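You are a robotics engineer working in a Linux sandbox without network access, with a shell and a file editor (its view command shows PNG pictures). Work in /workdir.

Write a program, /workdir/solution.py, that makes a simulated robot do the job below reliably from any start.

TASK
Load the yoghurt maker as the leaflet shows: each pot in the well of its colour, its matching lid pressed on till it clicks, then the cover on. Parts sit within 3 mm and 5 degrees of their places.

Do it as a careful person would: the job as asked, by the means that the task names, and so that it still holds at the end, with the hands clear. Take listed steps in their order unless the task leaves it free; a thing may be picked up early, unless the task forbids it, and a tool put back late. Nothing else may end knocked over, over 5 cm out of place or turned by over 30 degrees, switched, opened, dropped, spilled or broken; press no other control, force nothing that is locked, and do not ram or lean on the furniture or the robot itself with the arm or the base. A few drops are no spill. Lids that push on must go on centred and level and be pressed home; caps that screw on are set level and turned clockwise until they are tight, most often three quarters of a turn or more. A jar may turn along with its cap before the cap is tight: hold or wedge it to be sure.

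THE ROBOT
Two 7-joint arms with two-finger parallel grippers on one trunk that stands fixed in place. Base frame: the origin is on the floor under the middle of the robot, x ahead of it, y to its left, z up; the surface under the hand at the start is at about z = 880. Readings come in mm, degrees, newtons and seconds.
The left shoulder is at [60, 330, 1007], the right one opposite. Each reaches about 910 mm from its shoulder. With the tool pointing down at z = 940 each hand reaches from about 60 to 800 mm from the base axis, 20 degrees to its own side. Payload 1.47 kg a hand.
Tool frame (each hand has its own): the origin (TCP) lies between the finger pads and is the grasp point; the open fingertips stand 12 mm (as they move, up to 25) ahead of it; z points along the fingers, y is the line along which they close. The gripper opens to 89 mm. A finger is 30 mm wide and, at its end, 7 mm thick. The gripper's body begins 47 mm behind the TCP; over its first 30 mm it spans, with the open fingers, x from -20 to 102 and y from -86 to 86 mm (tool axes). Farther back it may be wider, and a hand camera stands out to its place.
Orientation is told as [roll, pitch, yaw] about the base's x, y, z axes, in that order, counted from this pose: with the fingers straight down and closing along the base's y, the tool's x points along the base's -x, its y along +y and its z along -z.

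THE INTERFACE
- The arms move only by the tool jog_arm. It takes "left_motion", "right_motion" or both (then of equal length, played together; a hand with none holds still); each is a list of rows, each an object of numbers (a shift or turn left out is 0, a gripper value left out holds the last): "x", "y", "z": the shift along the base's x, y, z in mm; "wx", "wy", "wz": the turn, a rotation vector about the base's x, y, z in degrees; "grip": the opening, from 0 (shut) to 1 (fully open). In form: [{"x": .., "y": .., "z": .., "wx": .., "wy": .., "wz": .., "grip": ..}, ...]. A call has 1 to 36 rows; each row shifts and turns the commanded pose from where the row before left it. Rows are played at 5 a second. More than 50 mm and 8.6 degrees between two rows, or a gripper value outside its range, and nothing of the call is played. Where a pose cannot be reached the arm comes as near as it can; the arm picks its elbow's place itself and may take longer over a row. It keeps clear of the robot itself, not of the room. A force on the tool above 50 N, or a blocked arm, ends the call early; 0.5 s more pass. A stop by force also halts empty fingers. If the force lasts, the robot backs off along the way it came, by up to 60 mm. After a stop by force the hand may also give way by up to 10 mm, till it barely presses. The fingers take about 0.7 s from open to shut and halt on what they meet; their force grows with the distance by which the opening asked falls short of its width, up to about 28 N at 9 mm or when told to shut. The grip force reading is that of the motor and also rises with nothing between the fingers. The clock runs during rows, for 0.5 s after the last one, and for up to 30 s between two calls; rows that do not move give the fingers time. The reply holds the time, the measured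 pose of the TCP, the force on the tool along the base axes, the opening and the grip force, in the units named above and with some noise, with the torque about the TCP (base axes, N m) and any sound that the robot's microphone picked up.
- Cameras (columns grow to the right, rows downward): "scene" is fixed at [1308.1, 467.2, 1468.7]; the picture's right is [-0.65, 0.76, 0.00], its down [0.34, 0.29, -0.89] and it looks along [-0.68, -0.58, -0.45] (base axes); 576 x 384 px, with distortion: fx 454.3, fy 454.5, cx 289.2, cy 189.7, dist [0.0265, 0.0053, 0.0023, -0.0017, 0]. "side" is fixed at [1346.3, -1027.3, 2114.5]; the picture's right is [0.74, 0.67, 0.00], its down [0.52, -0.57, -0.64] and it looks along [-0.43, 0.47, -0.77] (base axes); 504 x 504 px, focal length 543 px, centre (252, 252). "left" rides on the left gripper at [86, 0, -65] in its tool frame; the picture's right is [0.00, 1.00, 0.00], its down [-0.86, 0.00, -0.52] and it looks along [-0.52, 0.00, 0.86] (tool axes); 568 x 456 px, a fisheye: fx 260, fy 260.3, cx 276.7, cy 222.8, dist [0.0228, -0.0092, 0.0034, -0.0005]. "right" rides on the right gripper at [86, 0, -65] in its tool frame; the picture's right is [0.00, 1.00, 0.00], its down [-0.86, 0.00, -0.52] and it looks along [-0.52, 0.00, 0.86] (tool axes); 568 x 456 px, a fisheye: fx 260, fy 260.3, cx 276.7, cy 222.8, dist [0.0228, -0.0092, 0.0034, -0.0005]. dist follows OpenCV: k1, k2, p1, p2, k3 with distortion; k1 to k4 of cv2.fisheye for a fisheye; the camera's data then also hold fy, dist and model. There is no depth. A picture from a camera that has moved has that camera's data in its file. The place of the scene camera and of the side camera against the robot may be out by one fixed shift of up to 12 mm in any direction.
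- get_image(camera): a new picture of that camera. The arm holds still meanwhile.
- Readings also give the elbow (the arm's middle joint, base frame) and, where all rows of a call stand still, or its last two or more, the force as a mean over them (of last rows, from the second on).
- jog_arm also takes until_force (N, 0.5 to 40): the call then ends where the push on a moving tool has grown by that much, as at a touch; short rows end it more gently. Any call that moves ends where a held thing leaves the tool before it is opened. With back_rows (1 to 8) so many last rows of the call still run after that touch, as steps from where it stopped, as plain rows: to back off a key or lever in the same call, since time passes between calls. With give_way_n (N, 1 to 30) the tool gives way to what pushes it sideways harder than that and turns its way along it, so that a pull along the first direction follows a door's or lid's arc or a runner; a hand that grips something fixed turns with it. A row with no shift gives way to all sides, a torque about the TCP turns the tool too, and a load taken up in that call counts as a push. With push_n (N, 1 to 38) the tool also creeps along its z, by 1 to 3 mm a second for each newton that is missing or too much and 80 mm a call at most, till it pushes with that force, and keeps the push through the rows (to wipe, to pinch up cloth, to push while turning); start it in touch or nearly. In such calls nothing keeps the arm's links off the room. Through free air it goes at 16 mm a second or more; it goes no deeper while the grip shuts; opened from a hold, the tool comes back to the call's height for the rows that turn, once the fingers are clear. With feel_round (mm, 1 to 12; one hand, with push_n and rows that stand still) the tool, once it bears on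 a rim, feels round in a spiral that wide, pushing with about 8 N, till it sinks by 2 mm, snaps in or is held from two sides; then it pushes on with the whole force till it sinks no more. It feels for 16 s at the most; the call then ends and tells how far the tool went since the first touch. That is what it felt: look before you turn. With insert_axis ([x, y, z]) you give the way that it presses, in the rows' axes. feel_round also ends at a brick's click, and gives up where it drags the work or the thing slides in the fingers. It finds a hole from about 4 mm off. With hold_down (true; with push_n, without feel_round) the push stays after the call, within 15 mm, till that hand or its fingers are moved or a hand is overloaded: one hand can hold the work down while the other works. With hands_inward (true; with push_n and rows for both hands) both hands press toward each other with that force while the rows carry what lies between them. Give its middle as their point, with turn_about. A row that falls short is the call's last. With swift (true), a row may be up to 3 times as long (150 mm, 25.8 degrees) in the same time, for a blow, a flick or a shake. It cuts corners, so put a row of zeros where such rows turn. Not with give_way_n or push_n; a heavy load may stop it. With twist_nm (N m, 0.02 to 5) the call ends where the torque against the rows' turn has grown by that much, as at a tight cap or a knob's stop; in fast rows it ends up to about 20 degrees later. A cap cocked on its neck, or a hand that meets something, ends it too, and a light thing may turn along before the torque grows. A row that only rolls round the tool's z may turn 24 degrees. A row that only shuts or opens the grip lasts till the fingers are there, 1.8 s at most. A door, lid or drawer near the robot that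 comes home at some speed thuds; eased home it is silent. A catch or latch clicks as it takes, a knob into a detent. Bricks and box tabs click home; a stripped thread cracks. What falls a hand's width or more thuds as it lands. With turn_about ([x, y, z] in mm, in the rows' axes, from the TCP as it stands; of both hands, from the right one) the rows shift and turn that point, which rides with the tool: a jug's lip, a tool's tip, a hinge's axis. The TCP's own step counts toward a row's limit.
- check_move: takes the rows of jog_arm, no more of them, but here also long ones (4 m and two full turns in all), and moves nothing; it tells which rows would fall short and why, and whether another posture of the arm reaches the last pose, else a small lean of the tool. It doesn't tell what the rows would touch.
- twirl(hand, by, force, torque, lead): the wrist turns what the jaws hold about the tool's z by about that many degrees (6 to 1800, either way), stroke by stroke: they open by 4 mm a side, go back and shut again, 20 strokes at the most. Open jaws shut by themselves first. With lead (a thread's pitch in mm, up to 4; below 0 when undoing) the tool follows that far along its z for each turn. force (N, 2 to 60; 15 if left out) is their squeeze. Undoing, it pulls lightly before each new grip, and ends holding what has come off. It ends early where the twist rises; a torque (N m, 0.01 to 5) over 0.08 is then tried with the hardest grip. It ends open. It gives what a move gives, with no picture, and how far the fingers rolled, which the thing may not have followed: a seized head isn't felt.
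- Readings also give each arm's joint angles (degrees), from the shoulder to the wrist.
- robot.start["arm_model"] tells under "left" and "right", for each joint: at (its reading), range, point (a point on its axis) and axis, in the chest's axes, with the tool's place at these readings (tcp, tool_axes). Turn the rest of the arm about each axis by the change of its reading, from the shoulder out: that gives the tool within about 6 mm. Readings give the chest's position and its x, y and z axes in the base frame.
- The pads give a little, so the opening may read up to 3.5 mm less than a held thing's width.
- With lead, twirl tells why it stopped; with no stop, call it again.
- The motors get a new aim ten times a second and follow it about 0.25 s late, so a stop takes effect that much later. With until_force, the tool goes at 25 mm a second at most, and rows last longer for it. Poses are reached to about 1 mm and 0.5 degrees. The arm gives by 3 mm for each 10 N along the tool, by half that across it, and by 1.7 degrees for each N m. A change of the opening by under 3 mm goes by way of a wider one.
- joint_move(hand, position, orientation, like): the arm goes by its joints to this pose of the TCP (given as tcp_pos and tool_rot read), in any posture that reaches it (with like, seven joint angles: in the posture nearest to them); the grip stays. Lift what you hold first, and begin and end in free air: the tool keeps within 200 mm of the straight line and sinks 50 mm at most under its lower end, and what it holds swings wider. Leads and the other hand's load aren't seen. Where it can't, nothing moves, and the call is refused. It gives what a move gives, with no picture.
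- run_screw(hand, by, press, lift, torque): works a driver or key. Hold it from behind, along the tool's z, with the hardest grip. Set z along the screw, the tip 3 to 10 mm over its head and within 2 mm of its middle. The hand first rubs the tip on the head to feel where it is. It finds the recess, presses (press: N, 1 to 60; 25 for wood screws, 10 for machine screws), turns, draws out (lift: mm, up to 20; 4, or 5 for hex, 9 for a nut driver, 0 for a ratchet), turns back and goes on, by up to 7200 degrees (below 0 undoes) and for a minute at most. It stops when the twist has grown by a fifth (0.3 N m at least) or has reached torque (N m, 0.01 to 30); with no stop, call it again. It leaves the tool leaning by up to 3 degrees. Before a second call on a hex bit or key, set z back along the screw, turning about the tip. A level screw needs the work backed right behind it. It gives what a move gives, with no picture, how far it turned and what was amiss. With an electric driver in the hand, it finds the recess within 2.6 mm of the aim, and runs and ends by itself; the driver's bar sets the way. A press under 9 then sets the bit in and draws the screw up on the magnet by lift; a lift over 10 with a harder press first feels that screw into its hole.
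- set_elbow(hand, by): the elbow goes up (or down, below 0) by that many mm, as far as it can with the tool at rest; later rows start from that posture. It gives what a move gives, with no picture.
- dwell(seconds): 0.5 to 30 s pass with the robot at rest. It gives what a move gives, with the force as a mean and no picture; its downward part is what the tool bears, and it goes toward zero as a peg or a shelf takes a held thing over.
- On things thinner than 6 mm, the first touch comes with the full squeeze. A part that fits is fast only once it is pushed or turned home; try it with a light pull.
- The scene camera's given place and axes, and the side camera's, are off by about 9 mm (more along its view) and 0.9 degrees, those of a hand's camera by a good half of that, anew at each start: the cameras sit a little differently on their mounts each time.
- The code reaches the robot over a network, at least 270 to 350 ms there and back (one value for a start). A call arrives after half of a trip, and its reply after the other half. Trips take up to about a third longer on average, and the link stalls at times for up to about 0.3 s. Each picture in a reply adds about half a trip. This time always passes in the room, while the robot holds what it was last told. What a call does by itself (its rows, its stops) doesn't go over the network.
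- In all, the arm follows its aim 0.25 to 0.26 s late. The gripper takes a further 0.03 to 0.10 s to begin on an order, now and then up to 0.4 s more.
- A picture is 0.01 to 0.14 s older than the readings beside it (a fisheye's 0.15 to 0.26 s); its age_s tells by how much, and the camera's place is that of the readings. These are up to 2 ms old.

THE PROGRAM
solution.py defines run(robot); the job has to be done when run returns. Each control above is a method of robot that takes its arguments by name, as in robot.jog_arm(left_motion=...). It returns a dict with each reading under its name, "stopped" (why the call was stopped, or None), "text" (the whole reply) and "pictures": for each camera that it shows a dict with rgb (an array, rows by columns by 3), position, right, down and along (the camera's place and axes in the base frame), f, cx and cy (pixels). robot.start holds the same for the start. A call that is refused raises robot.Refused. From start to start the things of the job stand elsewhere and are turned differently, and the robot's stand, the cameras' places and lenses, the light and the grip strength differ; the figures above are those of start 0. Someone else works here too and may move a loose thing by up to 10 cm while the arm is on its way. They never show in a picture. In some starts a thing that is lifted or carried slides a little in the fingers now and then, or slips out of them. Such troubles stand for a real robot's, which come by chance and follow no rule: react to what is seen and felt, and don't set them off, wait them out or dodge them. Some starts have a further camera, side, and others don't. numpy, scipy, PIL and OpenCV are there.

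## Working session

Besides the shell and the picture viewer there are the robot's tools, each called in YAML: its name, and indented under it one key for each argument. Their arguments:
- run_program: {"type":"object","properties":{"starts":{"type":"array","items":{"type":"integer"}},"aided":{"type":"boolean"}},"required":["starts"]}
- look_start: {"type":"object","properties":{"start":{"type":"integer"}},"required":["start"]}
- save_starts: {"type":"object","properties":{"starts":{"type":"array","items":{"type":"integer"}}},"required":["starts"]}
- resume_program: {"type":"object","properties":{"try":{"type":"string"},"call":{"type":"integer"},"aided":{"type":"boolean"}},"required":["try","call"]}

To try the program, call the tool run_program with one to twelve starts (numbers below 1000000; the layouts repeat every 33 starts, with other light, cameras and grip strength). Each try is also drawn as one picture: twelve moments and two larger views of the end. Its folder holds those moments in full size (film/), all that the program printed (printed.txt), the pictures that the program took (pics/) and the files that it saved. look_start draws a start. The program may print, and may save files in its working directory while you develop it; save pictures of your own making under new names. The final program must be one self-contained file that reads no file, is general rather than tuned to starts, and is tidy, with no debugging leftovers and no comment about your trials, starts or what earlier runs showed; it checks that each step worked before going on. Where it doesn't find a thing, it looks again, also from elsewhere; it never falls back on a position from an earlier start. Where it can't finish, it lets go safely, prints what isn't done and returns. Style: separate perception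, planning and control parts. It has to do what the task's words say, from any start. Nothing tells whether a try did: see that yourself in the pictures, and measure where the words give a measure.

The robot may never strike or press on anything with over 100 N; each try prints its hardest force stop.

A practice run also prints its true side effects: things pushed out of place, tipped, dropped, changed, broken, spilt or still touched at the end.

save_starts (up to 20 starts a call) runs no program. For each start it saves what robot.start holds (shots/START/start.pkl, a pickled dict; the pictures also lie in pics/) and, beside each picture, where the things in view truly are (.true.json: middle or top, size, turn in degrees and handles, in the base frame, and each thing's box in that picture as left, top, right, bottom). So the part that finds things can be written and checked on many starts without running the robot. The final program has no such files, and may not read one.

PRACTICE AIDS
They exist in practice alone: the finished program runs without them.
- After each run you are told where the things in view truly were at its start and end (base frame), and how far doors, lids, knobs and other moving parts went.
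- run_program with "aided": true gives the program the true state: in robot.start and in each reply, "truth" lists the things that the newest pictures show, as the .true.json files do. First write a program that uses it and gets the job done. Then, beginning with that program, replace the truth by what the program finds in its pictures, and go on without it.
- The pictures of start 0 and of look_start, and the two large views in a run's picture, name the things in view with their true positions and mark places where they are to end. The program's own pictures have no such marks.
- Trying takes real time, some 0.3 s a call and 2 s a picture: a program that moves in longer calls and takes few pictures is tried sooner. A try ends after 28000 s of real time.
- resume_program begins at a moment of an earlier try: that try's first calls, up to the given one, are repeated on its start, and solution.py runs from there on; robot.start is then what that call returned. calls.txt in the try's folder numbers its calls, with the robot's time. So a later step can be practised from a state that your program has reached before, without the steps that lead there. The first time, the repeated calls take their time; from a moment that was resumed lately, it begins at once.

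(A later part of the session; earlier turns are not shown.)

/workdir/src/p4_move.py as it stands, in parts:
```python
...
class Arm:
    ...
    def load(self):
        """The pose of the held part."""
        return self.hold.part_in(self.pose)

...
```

```bash
cd /workdir; cat > dev/moved.py <<'EOF'
import pickle,glob,sys,numpy as np
for f in sorted(sum((glob.glob(f'/workdir/runs/{a}_start*/log.pkl') for a in sys.argv[1:]),[])):
    L=pickle.load(open(f,'rb')); T={}
    for n,(nm,k,r) in enumerate(L):
        g=[np.array(r.get(h+'_tcp_pos',[0,0,0])) for h in('left','right')]
        if nm=='get_image': continue
        for t in r.get('truth',[]):
            c=np.array(t['centre']); o=T.get(t['name'])
            if o is not None and np.hypot(*(c-o)[:2])>6 and c[2]<945 and o[2]<945: print(f.split('/')[-2],n,round(r['clock']),t['name'],o,'->',c,t.get('tilt'),'hands',*[x.round() for x in g])
            T[t['name']]=c
EOF
python3 dev/moved.py 009 010 011; OMP_NUM_THREADS=1 timeout 300 python3 dev/mock.py 0 3 2 | cut -c1-250
```

```text
009_start0 125 306 raclette pan [894. -86. 927.] -> [894.  26. 927.] 0 hands [ 690.    2. 1029.] [ 341. -421. 1170.]
009_start0 192 463 raclette pan [894.  26. 927.] -> [894. -86. 927.] 0 hands [ 341.  420. 1170.] [ 668. -152. 1015.]
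009_start0 223 526 white pot lid [602. 288. 934.] -> [294.  30. 935.] 1 hands [296.  30. 954.] [ 339. -422. 1169.]
009_start0 295 664 switch [ 864. -158.  900.] -> [ 802. -632.  902.] None hands [ 340.  422. 1170.] [ 590. -443. 1002.]
009_start0 299 673 switch [ 802. -632.  902.] -> [ 864. -158.  900.] None hands [ 340.  422. 1170.] [ 606. -184. 1091.]
009_start0 301 682 switch [ 864. -158.  900.] -> [ 802. -632.  902.] None hands [ 340.  422. 1170.] [ 591. -445. 1023.]
009_start0 330 743 switch [ 802. -632.  902.] -> [ 864. -158.  900.] None hands [ 340.  422. 1170.] [ 606. -186. 1091.]
009_start0 332 753 switch [ 864. -158.  900.] -> [ 802. -632.  902.] None hands [ 340.  422. 1171.] [ 592. -445. 1024.]
009_start0 362 815 switch [ 802. -632.  902.] -> [ 864. -158.  900.] None hands [ 338.  421. 1173.] [ 606. -185. 1090.]
009_start0 364 825 switch [ 864. -158.  900.] -> [ 802. -632.  902.] None hands [ 338.  421. 1173.] [ 594. -445. 1025.]
009_start0 393 886 switch [ 802. -632.  902.] -> [ 864. -158.  900.] None hands [ 338.  420. 1173.] [ 608. -184. 1092.]
009_start0 395 896 switch [ 864. -158.  900.] -> [ 802. -632.  902.] None hands [ 338.  420. 1173.] [ 595. -445. 1026.]
009_start0 424 956 switch [ 802. -632.  902.] -> [ 864. -158.  900.] None hands [ 339.  422. 1171.] [ 607. -184. 1092.]
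009_start0 426 966 switch [ 864. -158.  900.] -> [ 802. -632.  902.] None hands [ 339.  422. 1171.] [ 594. -448. 1025.]
009_start0 456 1028 switch [ 802. -632.  902.] -> [ 864. -158.  900.] None hands [ 340.  424. 1170.] [ 606. -184. 1091.]
009_start0 458 1037 switch [ 864. -158.  900.] -> [ 802. -632.  902.] None hands [ 340.  424. 1170.] [ 595. -445. 1024.]
009_start0 510 1143 switch [ 802. -632.  902.] -> [ 864. -158.  900.] None hands [ 339.  421. 1172.] [ 606. -184. 1092.]
009_start0 512 1152 switch [ 864. -158.  900.] -> [ 802. -632.  902.] None hands [ 340.  421. 1172.] [ 578. -423. 1023.]
010_start12 122 304 raclette pan [894. -86. 927.] -> [894.  26. 927.] 0 hands [ 695.    4. 1032.] [ 340. -421. 1172.]
010_start12 188 443 raclette pan [894.  26. 927.] -> [894. -86. 927.] 0 hands [ 341.  420. 1170.] [ 670. -145. 1016.]
010_start12 220 508 white pot lid [523. 260. 931.] -> [347.   1. 932.] 0 hands [349.   1. 953.] [ 340. -422. 1170.]
010_start12 278 626 raclette pan [894. -86. 927.] -> [894.  26. 927.] 0 hands [ 339.  419. 1172.] [608.  89. 931.]
010_start12 307 681 switch [ 864. -158.  900.] -> [ 802. -632.  902.] None hands [ 339.  418. 1172.] [ 566. -429. 1024.]
010_start12 313 693 switch [ 802. -632.  902.] -> [ 864. -158.  900.] None hands [ 339.  419. 1172.] [ 610. -178. 1090.]
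010_start12 317 707 raclette pan [894.  26. 927.] -> [894. -86. 927.] 0 hands [ 339.  419. 1172.] [ 609. -181. 1022.]
010_start19 136 338 raclette pan [ 895. -186.  927.] -> [895. -74. 927.] 0 hands [ 340.  420. 1169.] [ 682.  -86. 1027.]
010_start19 187 450 raclette pan [895. -74. 927.] -> [ 895. -186.  927.] 0 hands [ 339.  423. 1171.] [ 671. -245. 1015.]
010_start19 272 616 switch [ 864. -258.  900.] -> [ 802. -732.  902.] None hands [ 339.  423. 1171.] [ 601. -545. 1025.]
010_start19 278 628 switch [ 802. -732.  902.] -> [ 864. -258.  900.] None hands [ 339.  423. 1171.] [ 609. -282. 1090.]
010_start2 191 476 red pot lid [477. -81. 896.] -> [468. -81. 939.] 17 hands [ 337.  421. 1171.] [467. -81. 956.]
010_start2 263 624 switch [ 864. -258.  900.] -> [ 802. -732.  902.] None hands [ 337.  421. 1171.] [ 587. -561. 1026.]
010_start3 2 9 walnut [557. 402. 903.] -> [571. 425. 902.] 22 hands [ 339.  422. 1169.] [ 308. -243. 1238.]
010_start3 3 11 walnut [571. 425. 902.] -> [557. 402. 903.] 25 hands [ 339.  422. 1169.] [ 308. -243. 1238.]
010_start3 3 11 walnut [557. 402. 903.] -> [571. 425. 902.] 22 hands [ 339.  422. 1169.] [ 308. -243. 1238.]
010_start3 4 13 walnut [571. 425. 902.] -> [557. 402. 903.] 25 hands [ 339.  422. 1169.] [ 340. -422. 1170.]
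010_start3 4 13 walnut [557. 402. 903.] -> [571. 425. 902.] 22 hands [ 339.  422. 1169.] [ 340. -422. 1170.]
010_start3 6 15 walnut [571. 425. 902.] -> [557. 402. 903.] 25 hands [ 339.  422. 1169.] [ 341. -421. 1170.]
010_start3 6 15 walnut [557. 402. 903.] -> [571. 425. 902.] 22 hands [ 339.  422. 1169.] [ 341. -421. 1170.]
010_start3 7 18 walnut [571. 425. 902.] -> [557. 402. 903.] 25 hands [ 339.  422. 1169.] [ 524. -249. 1141.]
010_start3 7 18 walnut [557. 402. 903.] -> [571. 425. 902.] 22 hands [ 339.  422. 1169.] [ 524. -249. 1141.]
010_start3 9 20 walnut [571. 425. 902.] -> [557. 402. 903.] 25 hands [ 339.  422. 1169.] [ 535.  -55. 1140.]
010_start3 11 23 walnut [557. 402. 903.] -> [571. 425. 902.] 22 hands [ 338.  422. 1169.] [ 376.  -85. 1140.]
010_start3 13 34 walnut [571. 425. 902.] -> [557. 402. 903.] 25 hands [ 338.  422. 1169.] [ 601. -334. 1062.]
010_start3 15 38 walnut [557. 402. 903.] -> [571. 425. 902.] 22 hands [ 338.  422. 1169.] [ 581. -388. 1091.]
010_start3 17 40 walnut [571. 425. 902.] -> [557. 402. 903.] 25 hands [ 338.  422. 1169.] [ 581. -388. 1091.]
010_start3 17 40 walnut [557. 402. 903.] -> [571. 425. 902.] 22 hands [ 338.  422. 1169.] [ 581. -388. 1091.]
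010_start3 18 42 walnut [571. 425. 902.] -> [557. 402. 903.] 25 hands [ 338.  422. 1169.] [ 620. -279. 1088.]
010_start3 23 60 walnut [557. 402. 903.] -> [571. 425. 902.] 22 hands [ 338.  422. 1169.] [ 342. -421. 1170.]
010_start3 35 106 walnut [571. 425. 902.] -> [557. 402. 903.] 25 hands [ 340.  423. 1172.] [ 342. -421. 1170.]
010_start3 35 106 walnut [557. 402. 903.] -> [571. 425. 902.] 22 hands [ 340.  423. 1172.] [ 342. -421. 1170.]
010_start3 37 108 walnut [571. 425. 902.] -> [557. 402. 903.] 25 hands [ 340.  423. 1172.] [ 342. -421. 1170.]
010_start3 37 108 walnut [557. 402. 903.] -> [571. 425. 902.] 22 hands [ 340.  423. 1172.] [ 342. -421. 1170.]
010_start3 44 120 walnut [571. 425. 902.] -> [557. 402. 903.] 25 hands [ 338.  419. 1170.] [ 342. -421. 1170.]
010_start3 44 120 walnut [557. 402. 903.] -> [571. 425. 902.] 22 hands [ 338.  419. 1170.] [ 342. -421. 1170.]
010_start3 46 122 walnut [571. 425. 902.] -> [557. 402. 903.] 25 hands [ 338.  419. 1170.] [ 341. -421. 1170.]
010_start3 61 161 walnut [557. 402. 903.] -> [571. 425. 902.] 22 hands [ 339.  422. 1170.] [ 345. -424. 1170.]
010_start3 63 164 walnut [571. 425. 902.] -> [557. 402. 903.] 25 hands [ 339.  422. 1169.] [ 522. -250. 1149.]
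010_start3 63 164 walnut [557. 402. 903.] -> [571. 425. 902.] 22 hands [ 339.  422. 1169.] [ 522. -250. 1149.]
010_start3 65 167 walnut [571. 425. 902.] -> [557. 402. 903.] 25 hands [ 339.  422. 1169.] [ 538.  -54. 1148.]
010_start3 67 169 walnut [557. 402. 903.] -> [571. 425. 902.] 22 hands [ 339.  422. 1169.] [ 372.  -84. 1150.]
010_start3 69 202 walnut [571. 425. 902.] -> [557. 402. 903.] 25 hands [ 339.  421. 1169.] [ 339. -424. 1170.]
010_start3 69 202 walnut [557. 402. 903.] -> [571. 425. 902.] 22 hands [ 339.  421. 1169.] [ 339. -424. 1170.]
010_start3 70 204 walnut [571. 425. 902.] -> [557. 402. 903.] 25 hands [ 339.  422. 1169.] [ 340. -423. 1170.]
010_start3 70 204 walnut [557. 402. 903.] -> [571. 425. 902.] 22 hands [ 339.  422. 1169.] [ 340. -423. 1170.]
010_start3 85 243 walnut [571. 425. 902.] -> [557. 402. 903.] 25 hands [ 342.  420. 1172.] [ 340. -423. 1170.]
010_start3 85 243 walnut [557. 402. 903.] -> [571. 425. 902.] 22 hands [ 342.  420. 1172.] [ 340. -423. 1170.]
010_start3 86 246 walnut [571. 425. 902.] -> [557. 402. 903.] 25 hands [ 342.  421. 1172.] [ 318.  -12. 1030.]
010_start3 100 279 walnut [557. 402. 903.] -> [571. 425. 902.] 22 hands [ 342.  420. 1172.] [ 340. -418. 1170.]
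010_start3 115 314 walnut [571. 425. 902.] -> [557. 402. 903.] 25 hands [ 341.  421. 1171.] [ 340. -418. 1170.]
010_start3 115 314 walnut [557. 402. 903.] -> [571. 425. 902.] 22 hands [ 341.  421. 1171.] [ 340. -418. 1170.]
010_start3 116 318 walnut [571. 425. 902.] -> [557. 402. 903.] 25 hands [ 341.  421. 1171.] [ 320.   -6. 1030.]
010_start3 131 352 raclette pan [ 945. -236.  927.] -> [ 945. -124.  927.] 0 hands [ 340.  421. 1171.] [ 740.  -58. 1031.]
010_start3 159 415 walnut [557. 402. 903.] -> [571. 425. 902.] 22 hands [ 341.  420. 1171.] [ 341. -421. 1169.]
010_start3 174 449 walnut [571. 425. 902.] -> [557. 402. 903.] 25 hands [ 339.  422. 1173.] [ 340. -421. 1169.]
010_start3 174 449 walnut [557. 402. 903.] -> [571. 425. 902.] 22 hands [ 339.  422. 1173.] [ 340. -421. 1169.]
010_start3 175 451 walnut [571. 425. 902.] -> [557. 402. 903.] 25 hands [ 338.  422. 1173.] [ 340. -421. 1169.]
010_start3 175 451 walnut [557. 402. 903.] -> [571. 425. 902.] 22 hands [ 338.  422. 1173.] [ 340. -421. 1169.]
010_start3 176 454 walnut [571. 425. 902.] -> [557. 402. 903.] 25 hands [ 338.  422. 1173.] [ 322.  -11. 1026.]
010_start3 182 468 walnut [557. 402. 903.] -> [571. 425. 902.] 22 hands [ 338.  422. 1173.] [ 339. -421. 1169.]
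010_start3 190 480 walnut [571. 425. 902.] -> [557. 402. 903.] 25 hands [ 338.  422. 1174.] [ 339. -420. 1169.]
010_start3 190 480 walnut [557. 402. 903.] -> [571. 425. 902.] 22 hands [ 338.  422. 1174.] [ 339. -420. 1169.]
010_start3 192 483 walnut [571. 425. 902.] -> [557. 402. 903.] 25 hands [ 338.  422. 1174.] [ 525. -250. 1141.]
010_start3 192 483 walnut [557. 402. 903.] -> [571. 425. 902.] 22 hands [ 338.  422. 1174.] [ 525. -250. 1141.]
010_start3 194 485 walnut [571. 425. 902.] -> [557. 402. 903.] 25 hands [ 338.  422. 1174.] [ 537.  -57. 1141.]
010_start3 196 488 walnut [557. 402. 903.] -> [571. 425. 902.] 22 hands [ 338.  422. 1174.] [ 376.  -86. 1140.]
010_start3 198 514 walnut [571. 425. 902.] -> [557. 402. 903.] 25 hands [ 338.  422. 1174.] [ 316.   -7. 1029.]
010_start3 214 549 blueberry yoghurt pot [ 747. -147.  925.] -> [735. -94. 925.] 0 hands [ 338.  422. 1174.] [ 742. -145.  990.]
010_start3 217 556 walnut [557. 402. 903.] -> [571. 425. 902.] 22 hands [ 338.  421. 1174.] [ 341. -422. 1168.]
010_start3 225 568 walnut [571. 425. 902.] -> [557. 402. 903.] 25 hands [ 336.  422. 1173.] [ 341. -422. 1168.]
010_start3 225 568 walnut [557. 402. 903.] -> [571. 425. 902.] 22 hands [ 336.  422. 1173.] [ 341. -422. 1168.]
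010_start3 227 570 walnut [571. 425. 902.] -> [557. 402. 903.] 25 hands [ 336.  421. 1173.] [ 523. -249. 1138.]
010_start3 227 570 walnut [557. 402. 903.] -> [571. 425. 902.] 22 hands [ 336.  421. 1173.] [ 523. -249. 1138.]
010_start3 229 573 walnut [571. 425. 902.] -> [557. 402. 903.] 25 hands [ 336.  421. 1173.] [ 535.  -56. 1139.]
010_start3 231 576 walnut [557. 402. 903.] -> [571. 425. 902.] 22 hands [ 336.  421. 1173.] [ 374.  -85. 1139.]
010_start3 233 600 walnut [571. 425. 902.] -> [557. 402. 903.] 25 hands [ 336.  421. 1173.] [ 339. -425. 1170.]
010_start3 233 600 walnut [557. 402. 903.] -> [571. 425. 902.] 22 hands [ 336.  421. 1173.] [ 339. -425. 1170.]
010_start3 241 611 walnut [571. 425. 902.] -> [557. 402. 903.] 25 hands [ 335.  422. 1172.] [ 339. -424. 1169.]
010_start3 241 611 walnut [557. 402. 903.] -> [571. 425. 902.] 22 hands [ 335.  422. 1172.] [ 339. -424. 1169.]
010_start3 243 613 walnut [571. 425. 902.] -> [557. 402. 903.] 25 hands [ 335.  422. 1172.] [ 340. -424. 1169.]
010_start3 289 758 walnut [557. 402. 903.] -> [571. 425. 902.] 22 hands [ 335.  422. 1172.] [ 340. -422. 1171.]
010_start3 297 769 walnut [571. 425. 902.] -> [557. 402. 903.] 25 hands [ 341.  421. 1170.] [ 339. -420. 1171.]
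010_start3 297 769 walnut [557. 402. 903.] -> [571. 425. 902.] 22 hands [ 341.  421. 1170.] [ 339. -420. 1171.]
010_start3 299 772 walnut [571. 425. 902.] -> [557. 402. 903.] 25 hands [ 341.  421. 1169.] [ 523. -249. 1142.]
010_start3 299 772 walnut [557. 402. 903.] -> [571. 425. 902.] 22 hands [ 341.  421. 1169.] [ 523. -249. 1142.]
010_start3 301 775 walnut [571. 425. 902.] -> [557. 402. 903.] 25 hands [ 341.  421. 1169.] [ 536.  -53. 1140.]
010_start3 303 777 walnut [557. 402. 903.] -> [571. 425. 902.] 22 hands [ 341.  420. 1170.] [ 373.  -82. 1139.]
010_start3 305 802 walnut [571. 425. 902.] -> [557. 402. 903.] 25 hands [ 341.  420. 1170.] [ 374.  -82. 1139.]
010_start3 305 802 walnut [557. 402. 903.] -> [571. 425. 902.] 22 hands [ 341.  420. 1170.] [ 374.  -82. 1139.]
010_start3 306 806 walnut [571. 425. 902.] -> [557. 402. 903.] 25 hands [ 341.  420. 1170.] [ 342. -424. 1171.]
010_start3 306 806 walnut [557. 402. 903.] -> [571. 425. 902.] 22 hands [ 341.  420. 1170.] [ 342. -424. 1171.]
010_start3 314 818 walnut [571. 425. 902.] -> [557. 402. 903.] 25 hands [ 340.  421. 1171.] [ 342. -423. 1171.]
010_start3 314 818 walnut [557. 402. 903.] -> [571. 425. 902.] 22 hands [ 340.  421. 1171.] [ 342. -423. 1171.]
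010_start3 316 821 walnut [571. 425. 902.] -> [557. 402. 903.] 25 hands [ 340.  421. 1170.] [ 522. -251. 1102.]
010_start3 359 936 raclette pan [ 945. -124.  927.] -> [ 945. -236.  927.] 0 hands [ 340.  420. 1170.] [ 720. -292. 1018.]
010_start3 446 1104 switch [ 914. -308.  900.] -> [ 852. -782.  902.] None hands [ 340.  421. 1170.] [ 656. -595. 1025.]
010_start3 452 1116 switch [ 852. -782.  902.] -> [ 914. -308.  900.] None hands [ 340.  421. 1170.] [ 656. -327. 1092.]
011_start37 39 122 lemon yoghurt pot [697. 261. 925.] -> [680. 236. 925.] 0 hands [ 698.  262. 1029.] [ 343. -419. 1172.]
011_start37 133 428 raclette pan [895. -86. 927.] -> [894.  26. 927.] 0 hands [ 691.   13. 1030.] [ 337. -419. 1170.]
011_start37 237 764 raclette pan [894.  26. 927.] -> [895. -86. 927.] 0 hands [ 340.  422. 1170.] [ 670. -142. 1013.]
011_start39 88 269 raclette pan [ 895. -136.  927.] -> [895. -24. 927.] 0 hands [ 693.   80. 1031.] [ 342. -421. 1168.]
011_start39 210 649 raclette pan [895. -24. 927.] -> [ 895. -136.  927.] 0 hands [ 340.  418. 1170.] [ 673. -189. 1013.]
011_start39 301 900 switch [ 864. -208.  900.] -> [ 802. -682.  902.] None hands [ 340.  418. 1170.] [ 596. -481. 1027.]
011_start39 309 921 switch [ 802. -682.  902.] -> [ 864. -208.  900.] None hands [ 340.  418. 1170.] [ 612. -225. 1089.]
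011_start46 76 229 strawberry yoghurt pot [596. 158. 925.] -> [567. 201. 925.] 0 hands [592. 158. 991.] [ 339. -420. 1169.]
011_start46 170 529 raclette pan [895. -24. 927.] -> [ 895. -136.  927.] 0 hands [ 341.  421. 1171.] [ 621. -204. 1027.]
011_start46 178 552 raclette pan [ 895. -136.  927.] -> [895. -24. 927.] 0 hands [ 341.  421. 1171.] [ 694.  -46. 1021.]
011_start46 187 576 raclette pan [895. -24. 927.] -> [ 895. -136.  927.] 0 hands [ 341.  421. 1171.] [ 624. -274.  993.]
011_start46 214 658 white pot lid [498. 244. 896.] -> [490. 250. 938.] 16 hands [487. 251. 959.] [ 340. -420. 1170.]
011_start46 231 709 red pot lid [470. -52. 895.] -> [462. -50. 939.] 14 hands [ 341.  422. 1172.] [458. -49. 955.]
011_start46 242 741 raclette pan [ 895. -136.  927.] -> [895. -24. 927.] 0 hands [ 341.  422. 1172.] [611. -47. 950.]
011_start46 265 806 raclette pan [895. -24. 927.] -> [ 895. -136.  927.] 0 hands [ 341.  422. 1172.] [ 622. -205. 1014.]
011_start46 307 922 switch [ 864. -208.  900.] -> [ 802. -682.  902.] None hands [ 341.  422. 1172.] [ 551. -499. 1025.]
011_start46 318 954 switch [ 802. -682.  902.] -> [ 864. -208.  900.] None hands [ 341.  422. 1172.] [ 561. -243. 1024.]
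011_start47 138 446 pistachio yoghurt pot [343. 169. 916.] -> [331. 187. 916.] 0 hands [ 340.  421. 1171.] [ 341.  170. 1027.]
011_start47 142 458 walnut [507. 452. 903.] -> [534. 453. 903.] 26 hands [ 524.  395. 1140.] [ 342. -420. 1173.]
011_start47 151 479 walnut [534. 453. 903.] -> [507. 452. 903.] 25 hands [ 341.  422. 1168.] [ 342. -420. 1172.]
011_start47 186 603 raclette pan [ 895. -186.  927.] -> [895. -74. 927.] 0 hands [ 341.  422. 1168.] [ 694.  -95. 1025.]
011_start47 223 711 raclette pan [895. -74. 927.] -> [ 895. -186.  927.] 0 hands [ 341.  422. 1168.] [ 648. -269. 1016.]
011_start47 253 792 white pot lid [476. 162. 897.] -> [463. 163. 936.] 14 hands [ 341.  422. 1168.] [461. 164. 955.]
011_start48 257 808 white pot lid [516. 242. 934.] -> [298.   1. 935.] 0 hands [298.   1. 955.] [ 340. -420. 1170.]
011_start48 334 1023 switch [ 864. -208.  900.] -> [ 802. -682.  902.] None hands [ 339.  420. 1171.] [ 603. -476. 1023.]
011_start48 341 1042 switch [ 802. -682.  902.] -> [ 864. -208.  900.] None hands [ 339.  420. 1171.] [ 607. -232. 1090.]
0 done 247 calls 22 elbow 1625 rows joint=23/rJ7@10 miss=0@247 elbow z=1156@199 thing=18/citrus press@163 travel=10/cover@242
3 done 218 calls 16 elbow 1502 rows joint=18/rJ7@4 miss=0@218 elbow z=1183@120 travel=10/cover@213
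2 done 207 calls 16 elbow 1375 rows joint=23/rJ7@10 miss=0@207 elbow z=1168@121 travel=10/cover@202
```

```bash
cd /workdir; sed -i "s/if o is not None and/if 'pot' in t['name'] and o is not None and/" dev/moved.py; grep -B1 -A3 NONE runs/011_start39/fits.txt | cut -c1-140
```

```text
149 plan blue pot right cost 2.3 pitch -12 swing 28 
151 sight blue pot NONE q 0.89 d [0.5 0.3 0. ] err [-0.1  0.6  1.7] tilt 0.0/0
blue pot: it is not where it was; looking again
172  maker q 0.85 [ 0.  -0.3 -0.1] [ 610.1 -224.4  881.7] 30.91
172 found mounts [0.6 6.5 6.7 0.3 0.  0.3] [-3.9 -1.1 -3.3  0.2 -0.4 -0.3]
```

run_program:
  starts: [34,37,38,40,41,42,43,44]
  aided: true

```text
start 34: the program ran to its end; ended at 715 s after 339 calls; force stops 0; side effects: none; picture: runs/012_start34/film.png
truly, at the start (base frame, mm): yoghurt maker middle [611.0, -236.0, 905.0], turned -90.0 degrees; plain yoghurt pot middle [617.0, 31.0, 925.0], turned -157.0 degrees; strawberry yoghurt pot middle [610.0, 125.0, 925.0], turned -65.0 degrees; lemon yoghurt pot middle [697.0, 211.0, 925.0], turned -110.0 degrees; pistachio yoghurt pot middle [599.0, 235.0, 925.0], turned 103.0 degrees; blueberry yoghurt pot middle [697.0, -47.0, 925.0], turned -83.0 degrees; chocolate yoghurt pot middle [697.0, 125.0, 925.0], turned -101.0 degrees; yoghurt maker cover middle [592.0, -483.0, 927.0], turned -89.0 degrees; white pot lid middle [330.0, 208.0, 888.0], turned -50.0 degrees; red pot lid middle [436.0, -172.0, 888.0], turned -166.0 degrees; yellow pot lid middle [610.0, -47.0, 897.0], turned 90.0 degrees; green pot lid middle [518.0, 80.0, 897.0], turned -97.0 degrees; blue pot lid middle [435.0, 206.0, 888.0], turned 90.0 degrees; brown pot lid middle [375.0, -60.0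, 888.0], turned -46.0 degrees; lever middle [662.0, 370.0, 1069.0], turned to 0.1 degrees (shut 0.0, open 85.0); yoghurt pot board middle [610.0, 82.0, 884.0], turned -90.0 degrees
truly, at the end (base frame, mm): yoghurt maker middle [611.0, -236.0, 905.0], turned -90.0 degrees; plain yoghurt pot middle [613.0, -309.0, 940.0], turned 100.0 degrees; strawberry yoghurt pot middle [676.0, -273.0, 940.0], turned -166.0 degrees; lemon yoghurt pot middle [677.0, -200.0, 940.0], turned 162.0 degrees; pistachio yoghurt pot middle [614.0, -164.0, 940.0], turned -21.0 degrees; blueberry yoghurt pot middle [553.0, -200.0, 940.0], turned 174.0 degrees; chocolate yoghurt pot middle [551.0, -271.0, 940.0], turned 162.0 degrees; yoghurt maker cover middle [615.0, -236.0, 971.0], turned -63.0 degrees; white pot lid middle [613.0, -309.0, 973.0], turned 116.0 degrees; red pot lid middle [676.0, -273.0, 973.0], turned 81.0 degrees; yellow pot lid middle [677.0, -200.0, 973.0], turned 69.0 degrees; green pot lid middle [614.0, -164.0, 973.0], turned -114.0 degrees; blue pot lid middle [553.0, -200.0, 973.0], turned -31.0 degrees; brown pot lid middle [551.0, -271.0, 973.0], turned -95.0 degrees; walnut middle [507.0, 502.0, 903.0], turned -54.0 degrees; nut bowl middle [520.0, 510.0, 901.0], turned 90.0 degrees
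truly, parts that move: lever turns from 0 (shut) to 85 (open) degrees: 0.1 at the start, 0.1 to 0.1 on the way, 0.1 at the end; switch turns from -7 (shut) to 7 (open) degrees: -7 at the start, -7 to -7 on the way, -7 at the end; second upper bench drawer from the left slides from 0 (shut) to 405 (open) mm: 0 at the start, 0 to 0 on the way, 0 at the end; sandwich press switch turns from -7 (shut) to 7 (open) degrees: -7 at the start, -7 to -7 on the way, -7 at the end; reamer turns from 0 (shut) to 90 (open) degrees: 0 at the start, 0 to 0 on the way, 0 at the end; third upper bench drawer from the left slides from 0 (shut) to 405 (open) mm: 0 at the start, 0 to 0 on the way, 0 at the end; first upper bench drawer from the left slides from 0 (shut) to 405 (open) mm: 0 at the start, 0 to 0 on the way, 0 at the end
blue pot: it is not where it was; looking again
The yoghurt maker is loaded and covered.
real 1743 cpu 140 MB 250

start 37: the program ran to its end; ended at 905 s after 398 calls; force stops 0; side effects: none; picture: runs/012_start37/film.png
truly, at the start (base frame, mm): yoghurt maker middle [605.0, -180.0, 905.0], turned -90.0 degrees; plain yoghurt pot middle [694.0, 18.0, 925.0], turned 29.0 degrees; strawberry yoghurt pot middle [610.0, 175.0, 925.0], turned -65.0 degrees; lemon yoghurt pot middle [697.0, 261.0, 925.0], turned -110.0 degrees; pistachio yoghurt pot middle [610.0, 261.0, 925.0], turned -74.0 degrees; blueberry yoghurt pot middle [415.0, -61.0, 916.0], turned 71.0 degrees; chocolate yoghurt pot middle [697.0, 175.0, 925.0], turned -101.0 degrees; yoghurt maker cover middle [537.0, -453.0, 927.0], turned 91.0 degrees; white pot lid middle [343.0, 58.0, 888.0], turned -81.0 degrees; red pot lid middle [523.0, 3.0, 897.0], turned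 90.0 degrees; yellow pot lid middle [610.0, 3.0, 897.0], turned 90.0 degrees; green pot lid middle [523.0, 175.0, 897.0], turned 90.0 degrees; blue pot lid middle [610.0, 89.0, 897.0], turned 90.0 degrees; brown pot lid middle [523.0, 89.0, 897.0], turned 90.0 degrees; yoghurt pot board middle [610.0, 132.0, 884.0], turned -90.0 degrees; lever middle [662.0, 420.0, 1069.0], turned to 0.1 degrees (shut 0.0, open 85.0)
truly, at the end (base frame, mm): yoghurt maker middle [605.0, -180.0, 905.0], turned -90.0 degrees; plain yoghurt pot middle [607.0, -251.0, 940.0], turned -120.0 degrees; strawberry yoghurt pot middle [671.0, -216.0, 940.0], turned -170.0 degrees; lemon yoghurt pot middle [671.0, -143.0, 940.0], turned 168.0 degrees; pistachio yoghurt pot middle [607.0, -107.0, 940.0], turned -152.0 degrees; blueberry yoghurt pot middle [546.0, -144.0, 940.0], turned 69.0 degrees; chocolate yoghurt pot middle [546.0, -215.0, 940.0], turned -177.0 degrees; yoghurt maker cover middle [609.0, -179.0, 971.0], turned 121.0 degrees; white pot lid middle [607.0, -251.0, 973.0], turned -75.0 degrees; red pot lid middle [671.0, -216.0, 973.0], turned -13.0 degrees; yellow pot lid middle [671.0, -143.0, 973.0], turned 78.0 degrees; green pot lid middle [607.0, -107.0, 973.0], turned 85.0 degrees; blue pot lid middle [546.0, -144.0, 973.0], turned -16.0 degrees; brown pot lid middle [546.0, -215.0, 973.0], turned 39.0 degrees; lever middle [662.0, 420.0, 1069.0], turned to 0.1 degrees (shut 0.0, open 85.0); walnut middle [507.0, 552.0, 903.0], turned -54.0 degrees
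truly, parts that move: lever turns from 0 (shut) to 85 (open) degrees: 0.1 at the start, 0.1 to 0.1 on the way, 0.1 at the end; switch turns from -7 (shut) to 7 (open) degrees: -7 at the start, -7 to -7 on the way, -7 at the end; sandwich press switch turns from -7 (shut) to 7 (open) degrees: -7 at the start, -7 to -7 on the way, -7 at the end; second upper bench drawer from the left slides from 0 (shut) to 405 (open) mm: 0 at the start, 0 to 0 on the way, 0 at the end; third upper bench drawer from the left slides from 0 (shut) to 405 (open) mm: 0 at the start, 0 to 0 on the way, 0 at the end; reamer turns from 0 (shut) to 90 (open) degrees: 0 at the start, 0 to 0 on the way, 0 at the end
yellow pot: it slipped out of the fingers; looking again
white pot: it slipped out of the fingers; looking again
brown pot: it slipped out of the fingers; looking again
The yoghurt maker is loaded and covered.
real 2021 cpu 181 MB 252

start 38: the program ran to its end; ended at 606 s after 280 calls; force stops 0; side effects: none; picture: runs/012_start38/film.png
truly, at the start (base frame, mm): yoghurt maker middle [568.0, -195.0, 905.0], turned -1.0 degrees; plain yoghurt pot middle [697.0, 89.0, 925.0], turned -92.0 degrees; strawberry yoghurt pot middle [405.0, 61.0, 916.0], turned -164.0 degrees; lemon yoghurt pot middle [697.0, 261.0, 925.0], turned -110.0 degrees; pistachio yoghurt pot middle [606.0, 187.0, 925.0], turned 129.0 degrees; blueberry yoghurt pot middle [416.0, 155.0, 916.0], turned 81.0 degrees; chocolate yoghurt pot middle [697.0, 175.0, 925.0], turned -101.0 degrees; yoghurt maker cover middle [542.0, -446.0, 927.0], turned 91.0 degrees; white pot lid middle [466.0, 262.0, 894.0], turned 16.0 degrees; red pot lid middle [497.0, -7.0, 897.0], turned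 -113.0 degrees; yellow pot lid middle [610.0, 3.0, 897.0], turned 90.0 degrees; green pot lid middle [523.0, 175.0, 897.0], turned 90.0 degrees; blue pot lid middle [610.0, 89.0, 897.0], turned 90.0 degrees; brown pot lid middle [523.0, 89.0, 897.0], turned 90.0 degrees; yoghurt pot board middle [610.0, 132.0, 884.0], turned -90.0 degrees; lever middle [662.0, 420.0, 1069.0], turned to 0.1 degrees (shut 0.0, open 85.0)
truly, at the end (base frame, mm): yoghurt maker middle [568.0, -195.0, 905.0], turned -1.0 degrees; plain yoghurt pot middle [640.0, -194.0, 940.0], turned -162.0 degrees; strawberry yoghurt pot middle [606.0, -130.0, 940.0], turned 179.0 degrees; lemon yoghurt pot middle [534.0, -130.0, 940.0], turned -156.0 degrees; pistachio yoghurt pot middle [496.0, -191.0, 940.0], turned -170.0 degrees; blueberry yoghurt pot middle [531.0, -253.0, 940.0], turned 38.0 degrees; chocolate yoghurt pot middle [604.0, -256.0, 940.0], turned 139.0 degrees; yoghurt maker cover middle [570.0, -193.0, 971.0], turned 120.0 degrees; white pot lid middle [640.0, -194.0, 973.0], turned -113.0 degrees; red pot lid middle [606.0, -130.0, 973.0], turned -129.0 degrees; yellow pot lid middle [534.0, -130.0, 973.0], turned -14.0 degrees; green pot lid middle [496.0, -191.0, 973.0], turned 1.0 degrees; blue pot lid middle [531.0, -253.0, 973.0], turned 62.0 degrees; brown pot lid middle [604.0, -256.0, 973.0], turned -50.0 degrees; lever middle [662.0, 420.0, 1069.0], turned to 0.1 degrees (shut 0.0, open 85.0); nut bowl middle [520.0, 560.0, 901.0], turned 90.0 degrees
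truly, parts that move: lever turns from 0 (shut) to 85 (open) degrees: 0.1 at the start, 0.1 to 0.1 on the way, 0.1 at the end; switch turns from -7 (shut) to 7 (open) degrees: -7 at the start, -7 to -7 on the way, -7 at the end; second upper bench drawer from the left slides from 0 (shut) to 405 (open) mm: 0 at the start, 0 to 0 on the way, 0 at the end; sandwich press switch turns from -7 (shut) to 7 (open) degrees: -7 at the start, -7 to -7 on the way, -7 at the end; reamer turns from 0 (shut) to 90 (open) degrees: 0 at the start, 0 to 0 on the way, 0 at the end; third upper bench drawer from the left slides from 0 (shut) to 405 (open) mm: 0 at the start, 0 to 0 on the way, 0 at the end
The yoghurt maker is loaded and covered.
real 1563 cpu 114 MB 248

start 40: the program ran to its end; ended at 677 s after 312 calls; force stops 0; side effects: none; picture: runs/012_start40/film.png
truly, at the start (base frame, mm): yoghurt maker middle [605.0, -180.0, 905.0], turned -90.0 degrees; plain yoghurt pot middle [527.0, 83.0, 925.0], turned -97.0 degrees; strawberry yoghurt pot middle [610.0, 175.0, 925.0], turned -65.0 degrees; lemon yoghurt pot middle [697.0, 261.0, 925.0], turned -110.0 degrees; pistachio yoghurt pot middle [610.0, 261.0, 925.0], turned -74.0 degrees; blueberry yoghurt pot middle [697.0, 3.0, 925.0], turned -83.0 degrees; chocolate yoghurt pot middle [697.0, 175.0, 925.0], turned -101.0 degrees; yoghurt maker cover middle [601.0, -435.0, 927.0], turned -90.0 degrees; white pot lid middle [310.0, 175.0, 888.0], turned 162.0 degrees; red pot lid middle [523.0, 3.0, 897.0], turned 90.0 degrees; yellow pot lid middle [398.0, -113.0, 888.0], turned 162.0 degrees; green pot lid middle [511.0, 218.0, 897.0], turned -163.0 degrees; blue pot lid middle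 [402.0, 107.0, 888.0], turned 62.0 degrees; brown pot lid middle [623.0, 77.0, 897.0], turned 178.0 degrees; yoghurt pot board middle [610.0, 132.0, 884.0], turned -90.0 degrees; lever middle [662.0, 420.0, 1069.0], turned to 0.1 degrees (shut 0.0, open 85.0)
truly, at the end (base frame, mm): yoghurt maker middle [605.0, -180.0, 905.0], turned -90.0 degrees; plain yoghurt pot middle [609.0, -252.0, 940.0], turned 154.0 degrees; strawberry yoghurt pot middle [671.0, -216.0, 940.0], turned -175.0 degrees; lemon yoghurt pot middle [670.0, -143.0, 940.0], turned 159.0 degrees; pistachio yoghurt pot middle [607.0, -108.0, 940.0], turned -154.0 degrees; blueberry yoghurt pot middle [546.0, -143.0, 940.0], turned -123.0 degrees; chocolate yoghurt pot middle [545.0, -216.0, 940.0], turned 165.0 degrees; yoghurt maker cover middle [609.0, -180.0, 971.0], turned -64.0 degrees; white pot lid middle [609.0, -252.0, 973.0], turned -31.0 degrees; red pot lid middle [671.0, -216.0, 973.0], turned -37.0 degrees; yellow pot lid middle [670.0, -143.0, 973.0], turned 122.0 degrees; green pot lid middle [607.0, -108.0, 973.0], turned -48.0 degrees; blue pot lid middle [546.0, -143.0, 973.0], turned -56.0 degrees; brown pot lid middle [545.0, -216.0, 973.0], turned 134.0 degrees; lever middle [662.0, 420.0, 1069.0], turned to 0.1 degrees (shut 0.0, open 85.0); walnut middle [507.0, 552.0, 903.0], turned -54.0 degrees
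truly, parts that move: lever turns from 0 (shut) to 85 (open) degrees: 0.1 at the start, 0.1 to 0.1 on the way, 0.1 at the end; switch turns from -7 (shut) to 7 (open) degrees: -7 at the start, -7 to -7 on the way, -7 at the end; second upper bench drawer from the left slides from 0 (shut) to 405 (open) mm: 0 at the start, 0 to 0 on the way, 0 at the end; sandwich press switch turns from -7 (shut) to 7 (open) degrees: -7 at the start, -7 to -7 on the way, -7 at the end; reamer turns from 0 (shut) to 90 (open) degrees: 0 at the start, 0 to 0 on the way, 0 at the end; third upper bench drawer from the left slides from 0 (shut) to 405 (open) mm: 0 at the start, 0 to 0 on the way, 0 at the end
The yoghurt maker is loaded and covered.
real 1667 cpu 130 MB 252

start 41: the program ran to its end; ended at 730 s after 334 calls; force stops 0; side effects: none; picture: runs/012_start41/film.png
truly, at the start (base frame, mm): yoghurt maker middle [605.0, -230.0, 905.0], turned -90.0 degrees; plain yoghurt pot middle [697.0, 39.0, 925.0], turned -92.0 degrees; strawberry yoghurt pot middle [606.0, 33.0, 925.0], turned -70.0 degrees; lemon yoghurt pot middle [697.0, 211.0, 925.0], turned -110.0 degrees; pistachio yoghurt pot middle [574.0, 166.0, 925.0], turned 101.0 degrees; blueberry yoghurt pot middle [697.0, -47.0, 925.0], turned -83.0 degrees; chocolate yoghurt pot middle [697.0, 125.0, 925.0], turned -101.0 degrees; yoghurt maker cover middle [597.0, -476.0, 927.0], turned -89.0 degrees; white pot lid middle [345.0, 66.0, 888.0], turned -170.0 degrees; red pot lid middle [523.0, -47.0, 897.0], turned 90.0 degrees; yellow pot lid middle [610.0, -47.0, 897.0], turned 90.0 degrees; green pot lid middle [345.0, 208.0, 888.0], turned 159.0 degrees; blue pot lid middle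 [372.0, -80.0, 888.0], turned 65.0 degrees; brown pot lid middle [523.0, 39.0, 897.0], turned 90.0 degrees; yoghurt pot board middle [610.0, 82.0, 884.0], turned -90.0 degrees; lever middle [662.0, 370.0, 1069.0], turned to 0.1 degrees (shut 0.0, open 85.0)
truly, at the end (base frame, mm): yoghurt maker middle [605.0, -230.0, 905.0], turned -90.0 degrees; plain yoghurt pot middle [609.0, -301.0, 940.0], turned 18.0 degrees; strawberry yoghurt pot middle [670.0, -265.0, 940.0], turned -113.0 degrees; lemon yoghurt pot middle [670.0, -194.0, 940.0], turned 164.0 degrees; pistachio yoghurt pot middle [609.0, -157.0, 940.0], turned 56.0 degrees; blueberry yoghurt pot middle [546.0, -193.0, 940.0], turned 167.0 degrees; chocolate yoghurt pot middle [547.0, -265.0, 940.0], turned -174.0 degrees; yoghurt maker cover middle [607.0, -230.0, 971.0], turned -66.0 degrees; white pot lid middle [609.0, -301.0, 973.0], turned 10.0 degrees; red pot lid middle [670.0, -265.0, 973.0], turned -5.0 degrees; yellow pot lid middle [670.0, -194.0, 973.0], turned 78.0 degrees; green pot lid middle [609.0, -157.0, 973.0], turned 123.0 degrees; blue pot lid middle [546.0, -193.0, 973.0], turned -42.0 degrees; brown pot lid middle [547.0, -265.0, 973.0], turned 44.0 degrees; walnut middle [507.0, 502.0, 903.0], turned -54.0 degrees; nut bowl middle [520.0, 510.0, 901.0], turned 90.0 degrees
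truly, parts that move: lever turns from 0 (shut) to 85 (open) degrees: 0.1 at the start, 0.1 to 0.1 on the way, 0.1 at the end; switch turns from -7 (shut) to 7 (open) degrees: -7 at the start, -7 to -7 on the way, -7 at the end; second upper bench drawer from the left slides from 0 (shut) to 405 (open) mm: 0 at the start, 0 to 0 on the way, 0 at the end; sandwich press switch turns from -7 (shut) to 7 (open) degrees: -7 at the start, -7 to -7 on the way, -7 at the end; third upper bench drawer from the left slides from 0 (shut) to 405 (open) mm: 0 at the start, 0 to 0 on the way, 0 at the end; reamer turns from 0 (shut) to 90 (open) degrees: 0 at the start, 0 to 0 on the way, 0 at the end; first upper bench drawer from the left slides from 0 (shut) to 405 (open) mm: 0 at the start, 0 to 0 on the way, 0 at the end
white pot: it slipped out of the fingers; looking again
The yoghurt maker is loaded and covered.
real 1748 cpu 147 MB 249

start 42: the program ran to its end; ended at 727 s after 333 calls; force stops 0; side effects: none; picture: runs/012_start42/film.png
truly, at the start (base frame, mm): yoghurt maker middle [605.0, -230.0, 905.0], turned -90.0 degrees; plain yoghurt pot middle [666.0, -40.0, 925.0], turned 116.0 degrees; strawberry yoghurt pot middle [610.0, 125.0, 925.0], turned -65.0 degrees; lemon yoghurt pot middle [697.0, 211.0, 925.0], turned -110.0 degrees; pistachio yoghurt pot middle [610.0, 211.0, 925.0], turned -74.0 degrees; blueberry yoghurt pot middle [437.0, -122.0, 916.0], turned 179.0 degrees; chocolate yoghurt pot middle [697.0, 125.0, 925.0], turned -101.0 degrees; yoghurt maker cover middle [606.0, -482.0, 927.0], turned -97.0 degrees; white pot lid middle [487.0, 181.0, 897.0], turned -32.0 degrees; red pot lid middle [535.0,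 -64.0, 897.0], turned 15.0 degrees; yellow pot lid middle [388.0, -22.0, 888.0], turned -46.0 degrees; green pot lid middle [426.0, 69.0, 888.0], turned -171.0 degrees; blue pot lid middle [610.0, 39.0, 897.0], turned 90.0 degrees; brown pot lid middle [515.0, 23.0, 897.0], turned -173.0 degrees; lever middle [662.0, 370.0, 1069.0], turned to 0.1 degrees (shut 0.0, open 85.0); yoghurt pot board middle [610.0, 82.0, 884.0], turned -90.0 degrees
truly, at the end (base frame, mm): yoghurt maker middle [605.0, -230.0, 905.0], turned -90.0 degrees; plain yoghurt pot middle [609.0, -302.0, 940.0], turned 21.0 degrees; strawberry yoghurt pot middle [671.0, -265.0, 940.0], turned -174.0 degrees; lemon yoghurt pot middle [671.0, -194.0, 940.0], turned 155.0 degrees; pistachio yoghurt pot middle [608.0, -158.0, 940.0], turned 169.0 degrees; blueberry yoghurt pot middle [546.0, -193.0, 940.0], turned 83.0 degrees; chocolate yoghurt pot middle [545.0, -265.0, 940.0], turned 167.0 degrees; yoghurt maker cover middle [608.0, -230.0, 971.0], turned -72.0 degrees; white pot lid middle [609.0, -302.0, 973.0], turned 152.0 degrees; red pot lid middle [671.0, -265.0, 973.0], turned -98.0 degrees; yellow pot lid middle [671.0, -194.0, 973.0], turned -94.0 degrees; green pot lid middle [608.0, -158.0, 973.0], turned 168.0 degrees; blue pot lid middle [546.0, -193.0, 973.0], turned -12.0 degrees; brown pot lid middle [545.0, -265.0, 973.0], turned 142.0 degrees; walnut middle [507.0, 502.0, 903.0], turned -54.0 degrees; nut bowl middle [520.0, 510.0, 901.0], turned 90.0 degrees
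truly, parts that move: lever turns from 0 (shut) to 85 (open) degrees: 0.1 at the start, 0.1 to 0.1 on the way, 0.1 at the end; switch turns from -7 (shut) to 7 (open) degrees: -7 at the start, -7 to -7 on the way, -7 at the end; sandwich press switch turns from -7 (shut) to 7 (open) degrees: -7 at the start, -7 to -7 on the way, -7 at the end; second upper bench drawer from the left slides from 0 (shut) to 405 (open) mm: 0 at the start, 0 to 0 on the way, 0 at the end; reamer turns from 0 (shut) to 90 (open) degrees: 0 at the start, 0 to 0 on the way, 0 at the end; third upper bench drawer from the left slides from 0 (shut) to 405 (open) mm: 0 at the start, 0 to 0 on the way, 0 at the end
green pot: it is not where it was; looking again
The yoghurt maker is loaded and covered.
real 1747 cpu 146 MB 248

start 43: the program ran to its end; ended at 847 s after 376 calls; force stops 0; side effects: none; picture: runs/012_start43/film.png
truly, at the start (base frame, mm): yoghurt maker middle [660.0, -174.0, 905.0], turned -89.0 degrees; plain yoghurt pot middle [741.0, 134.0, 925.0], turned -112.0 degrees; strawberry yoghurt pot middle [426.0, 17.0, 916.0], turned -162.0 degrees; lemon yoghurt pot middle [747.0, 261.0, 925.0], turned -110.0 degrees; pistachio yoghurt pot middle [660.0, 261.0, 925.0], turned -74.0 degrees; blueberry yoghurt pot middle [740.0, 25.0, 925.0], turned -54.0 degrees; chocolate yoghurt pot middle [646.0, 181.0, 925.0], turned -93.0 degrees; yoghurt maker cover middle [653.0, -424.0, 927.0], turned -83.0 degrees; white pot lid middle [543.0, 291.0, 896.0], turned -164.0 degrees; red pot lid middle [573.0, 3.0, 897.0], turned 90.0 degrees; yellow pot lid middle [660.0, 3.0, 897.0], turned 90.0 degrees; green pot lid middle [573.0, 175.0, 897.0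], turned 90.0 degrees; blue pot lid middle [660.0, 89.0, 897.0], turned 90.0 degrees; brown pot lid middle [427.0, 120.0, 888.0], turned 106.0 degrees
truly, at the end (base frame, mm): yoghurt maker middle [660.0, -174.0, 905.0], turned -89.0 degrees; plain yoghurt pot middle [663.0, -246.0, 940.0], turned 109.0 degrees; strawberry yoghurt pot middle [725.0, -209.0, 940.0], turned 143.0 degrees; lemon yoghurt pot middle [723.0, -137.0, 940.0], turned -176.0 degrees; pistachio yoghurt pot middle [660.0, -103.0, 940.0], turned 172.0 degrees; blueberry yoghurt pot middle [600.0, -140.0, 940.0], turned -90.0 degrees; chocolate yoghurt pot middle [600.0, -211.0, 940.0], turned 178.0 degrees; yoghurt maker cover middle [663.0, -176.0, 971.0], turned -59.0 degrees; white pot lid middle [663.0, -246.0, 973.0], turned -78.0 degrees; red pot lid middle [725.0, -209.0, 973.0], turned -32.0 degrees; yellow pot lid middle [723.0, -137.0, 973.0], turned 89.0 degrees; green pot lid middle [660.0, -103.0, 973.0], turned 70.0 degrees; blue pot lid middle [600.0, -140.0, 973.0], turned 127.0 degrees; brown pot lid middle [600.0, -211.0, 973.0], turned 47.0 degrees; walnut middle [557.0, 552.0, 903.0], turned -54.0 degrees; nut bowl middle [570.0, 560.0, 901.0], turned 90.0 degrees
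truly, parts that move: switch turns from -7 (shut) to 7 (open) degrees: -7 at the start, -7 to -7 on the way, -7 at the end; third upper bench drawer from the left slides from 0 (shut) to 405 (open) mm: 0 at the start, 0 to 0 on the way, 0 at the end; lever turns from 0 (shut) to 85 (open) degrees: 0.1 at the start, 0.1 to 0.1 on the way, 0.1 at the end; second upper bench drawer from the left slides from 0 (shut) to 405 (open) mm: 0 at the start, 0 to 0 on the way, 0 at the end; sandwich press switch turns from -7 (shut) to 7 (open) degrees: -7 at the start, -7 to -7 on the way, -7 at the end; reamer turns from 0 (shut) to 90 (open) degrees: 0 at the start, 0 to 0 on the way, 0 at the end; second lower bench drawer from the left slides from 0 (shut) to 405 (open) mm: 0 at the start, 0 to 0 on the way, 0 at the end
red pot: the fingers did not get round it; looking again
The yoghurt maker is loaded and covered.
real 1852 cpu 154 MB 252

start 44: the program ran to its end; ended at 787 s after 350 calls; force stops 0; side effects: none; picture: runs/012_start44/film.png
truly, at the start (base frame, mm): yoghurt maker middle [609.0, -238.0, 905.0], turned -89.0 degrees; plain yoghurt pot middle [697.0, 39.0, 925.0], turned -92.0 degrees; strawberry yoghurt pot middle [611.0, 181.0, 925.0], turned 17.0 degrees; lemon yoghurt pot middle [697.0, 211.0, 925.0], turned -110.0 degrees; pistachio yoghurt pot middle [523.0, 232.0, 925.0], turned -115.0 degrees; blueberry yoghurt pot middle [697.0, -47.0, 925.0], turned -83.0 degrees; chocolate yoghurt pot middle [697.0, 125.0, 925.0], turned -101.0 degrees; yoghurt maker cover middle [586.0, -490.0, 927.0], turned -88.0 degrees; white pot lid middle [392.0, 168.0, 888.0], turned -140.0 degrees; red pot lid middle [612.0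, -64.0, 897.0], turned -36.0 degrees; yellow pot lid middle [423.0, -188.0, 888.0], turned -153.0 degrees; green pot lid middle [523.0, 125.0, 897.0], turned 90.0 degrees; blue pot lid middle [581.0, 28.0, 897.0], turned -17.0 degrees; brown pot lid middle [342.0, -83.0, 888.0], turned 93.0 degrees; lever middle [662.0, 370.0, 1069.0], turned to 0.1 degrees (shut 0.0, open 85.0); yoghurt pot board middle [610.0, 82.0, 884.0], turned -90.0 degrees
truly, at the end (base frame, mm): yoghurt maker middle [609.0, -238.0, 905.0], turned -89.0 degrees; plain yoghurt pot middle [612.0, -310.0, 940.0], turned 5.0 degrees; strawberry yoghurt pot middle [675.0, -273.0, 940.0], turned -93.0 degrees; lemon yoghurt pot middle [675.0, -201.0, 940.0], turned 154.0 degrees; pistachio yoghurt pot middle [611.0, -166.0, 940.0], turned 113.0 degrees; blueberry yoghurt pot middle [548.0, -203.0, 940.0], turned 172.0 degrees; chocolate yoghurt pot middle [549.0, -274.0, 940.0], turned 165.0 degrees; yoghurt maker cover middle [613.0, -237.0, 971.0], turned -61.0 degrees; white pot lid middle [612.0, -310.0, 973.0], turned 48.0 degrees; red pot lid middle [675.0, -273.0, 973.0], turned -122.0 degrees; yellow pot lid middle [675.0, -201.0, 973.0], turned 179.0 degrees; green pot lid middle [611.0, -166.0, 973.0], turned 73.0 degrees; blue pot lid middle [548.0, -203.0, 973.0], turned -121.0 degrees; brown pot lid middle [549.0, -274.0, 973.0], turned 43.0 degrees; walnut middle [507.0, 502.0, 903.0], turned -54.0 degrees; nut bowl middle [520.0, 510.0, 901.0], turned 90.0 degrees
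truly, parts that move: lever turns from 0 (shut) to 85 (open) degrees: 0.1 at the start, 0.1 to 0.1 on the way, 0.1 at the end; switch turns from -7 (shut) to 7 (open) degrees: -7 at the start, -7 to -7 on the way, -7 at the end; second upper bench drawer from the left slides from 0 (shut) to 405 (open) mm: 0 at the start, 0 to 0 on the way, 0 at the end; sandwich press switch turns from -7 (shut) to 7 (open) degrees: -7 at the start, -7 to -7 on the way, -7 at the end; reamer turns from 0 (shut) to 90 (open) degrees: 0 at the start, 0 to 0 on the way, 0 at the end; third upper bench drawer from the left slides from 0 (shut) to 405 (open) mm: 0 at the start, 0 to 0 on the way, 0 at the end
brown lid: it is not where it was; looking again
The yoghurt maker is loaded and covered.
real 1835 cpu 146 MB 249
```

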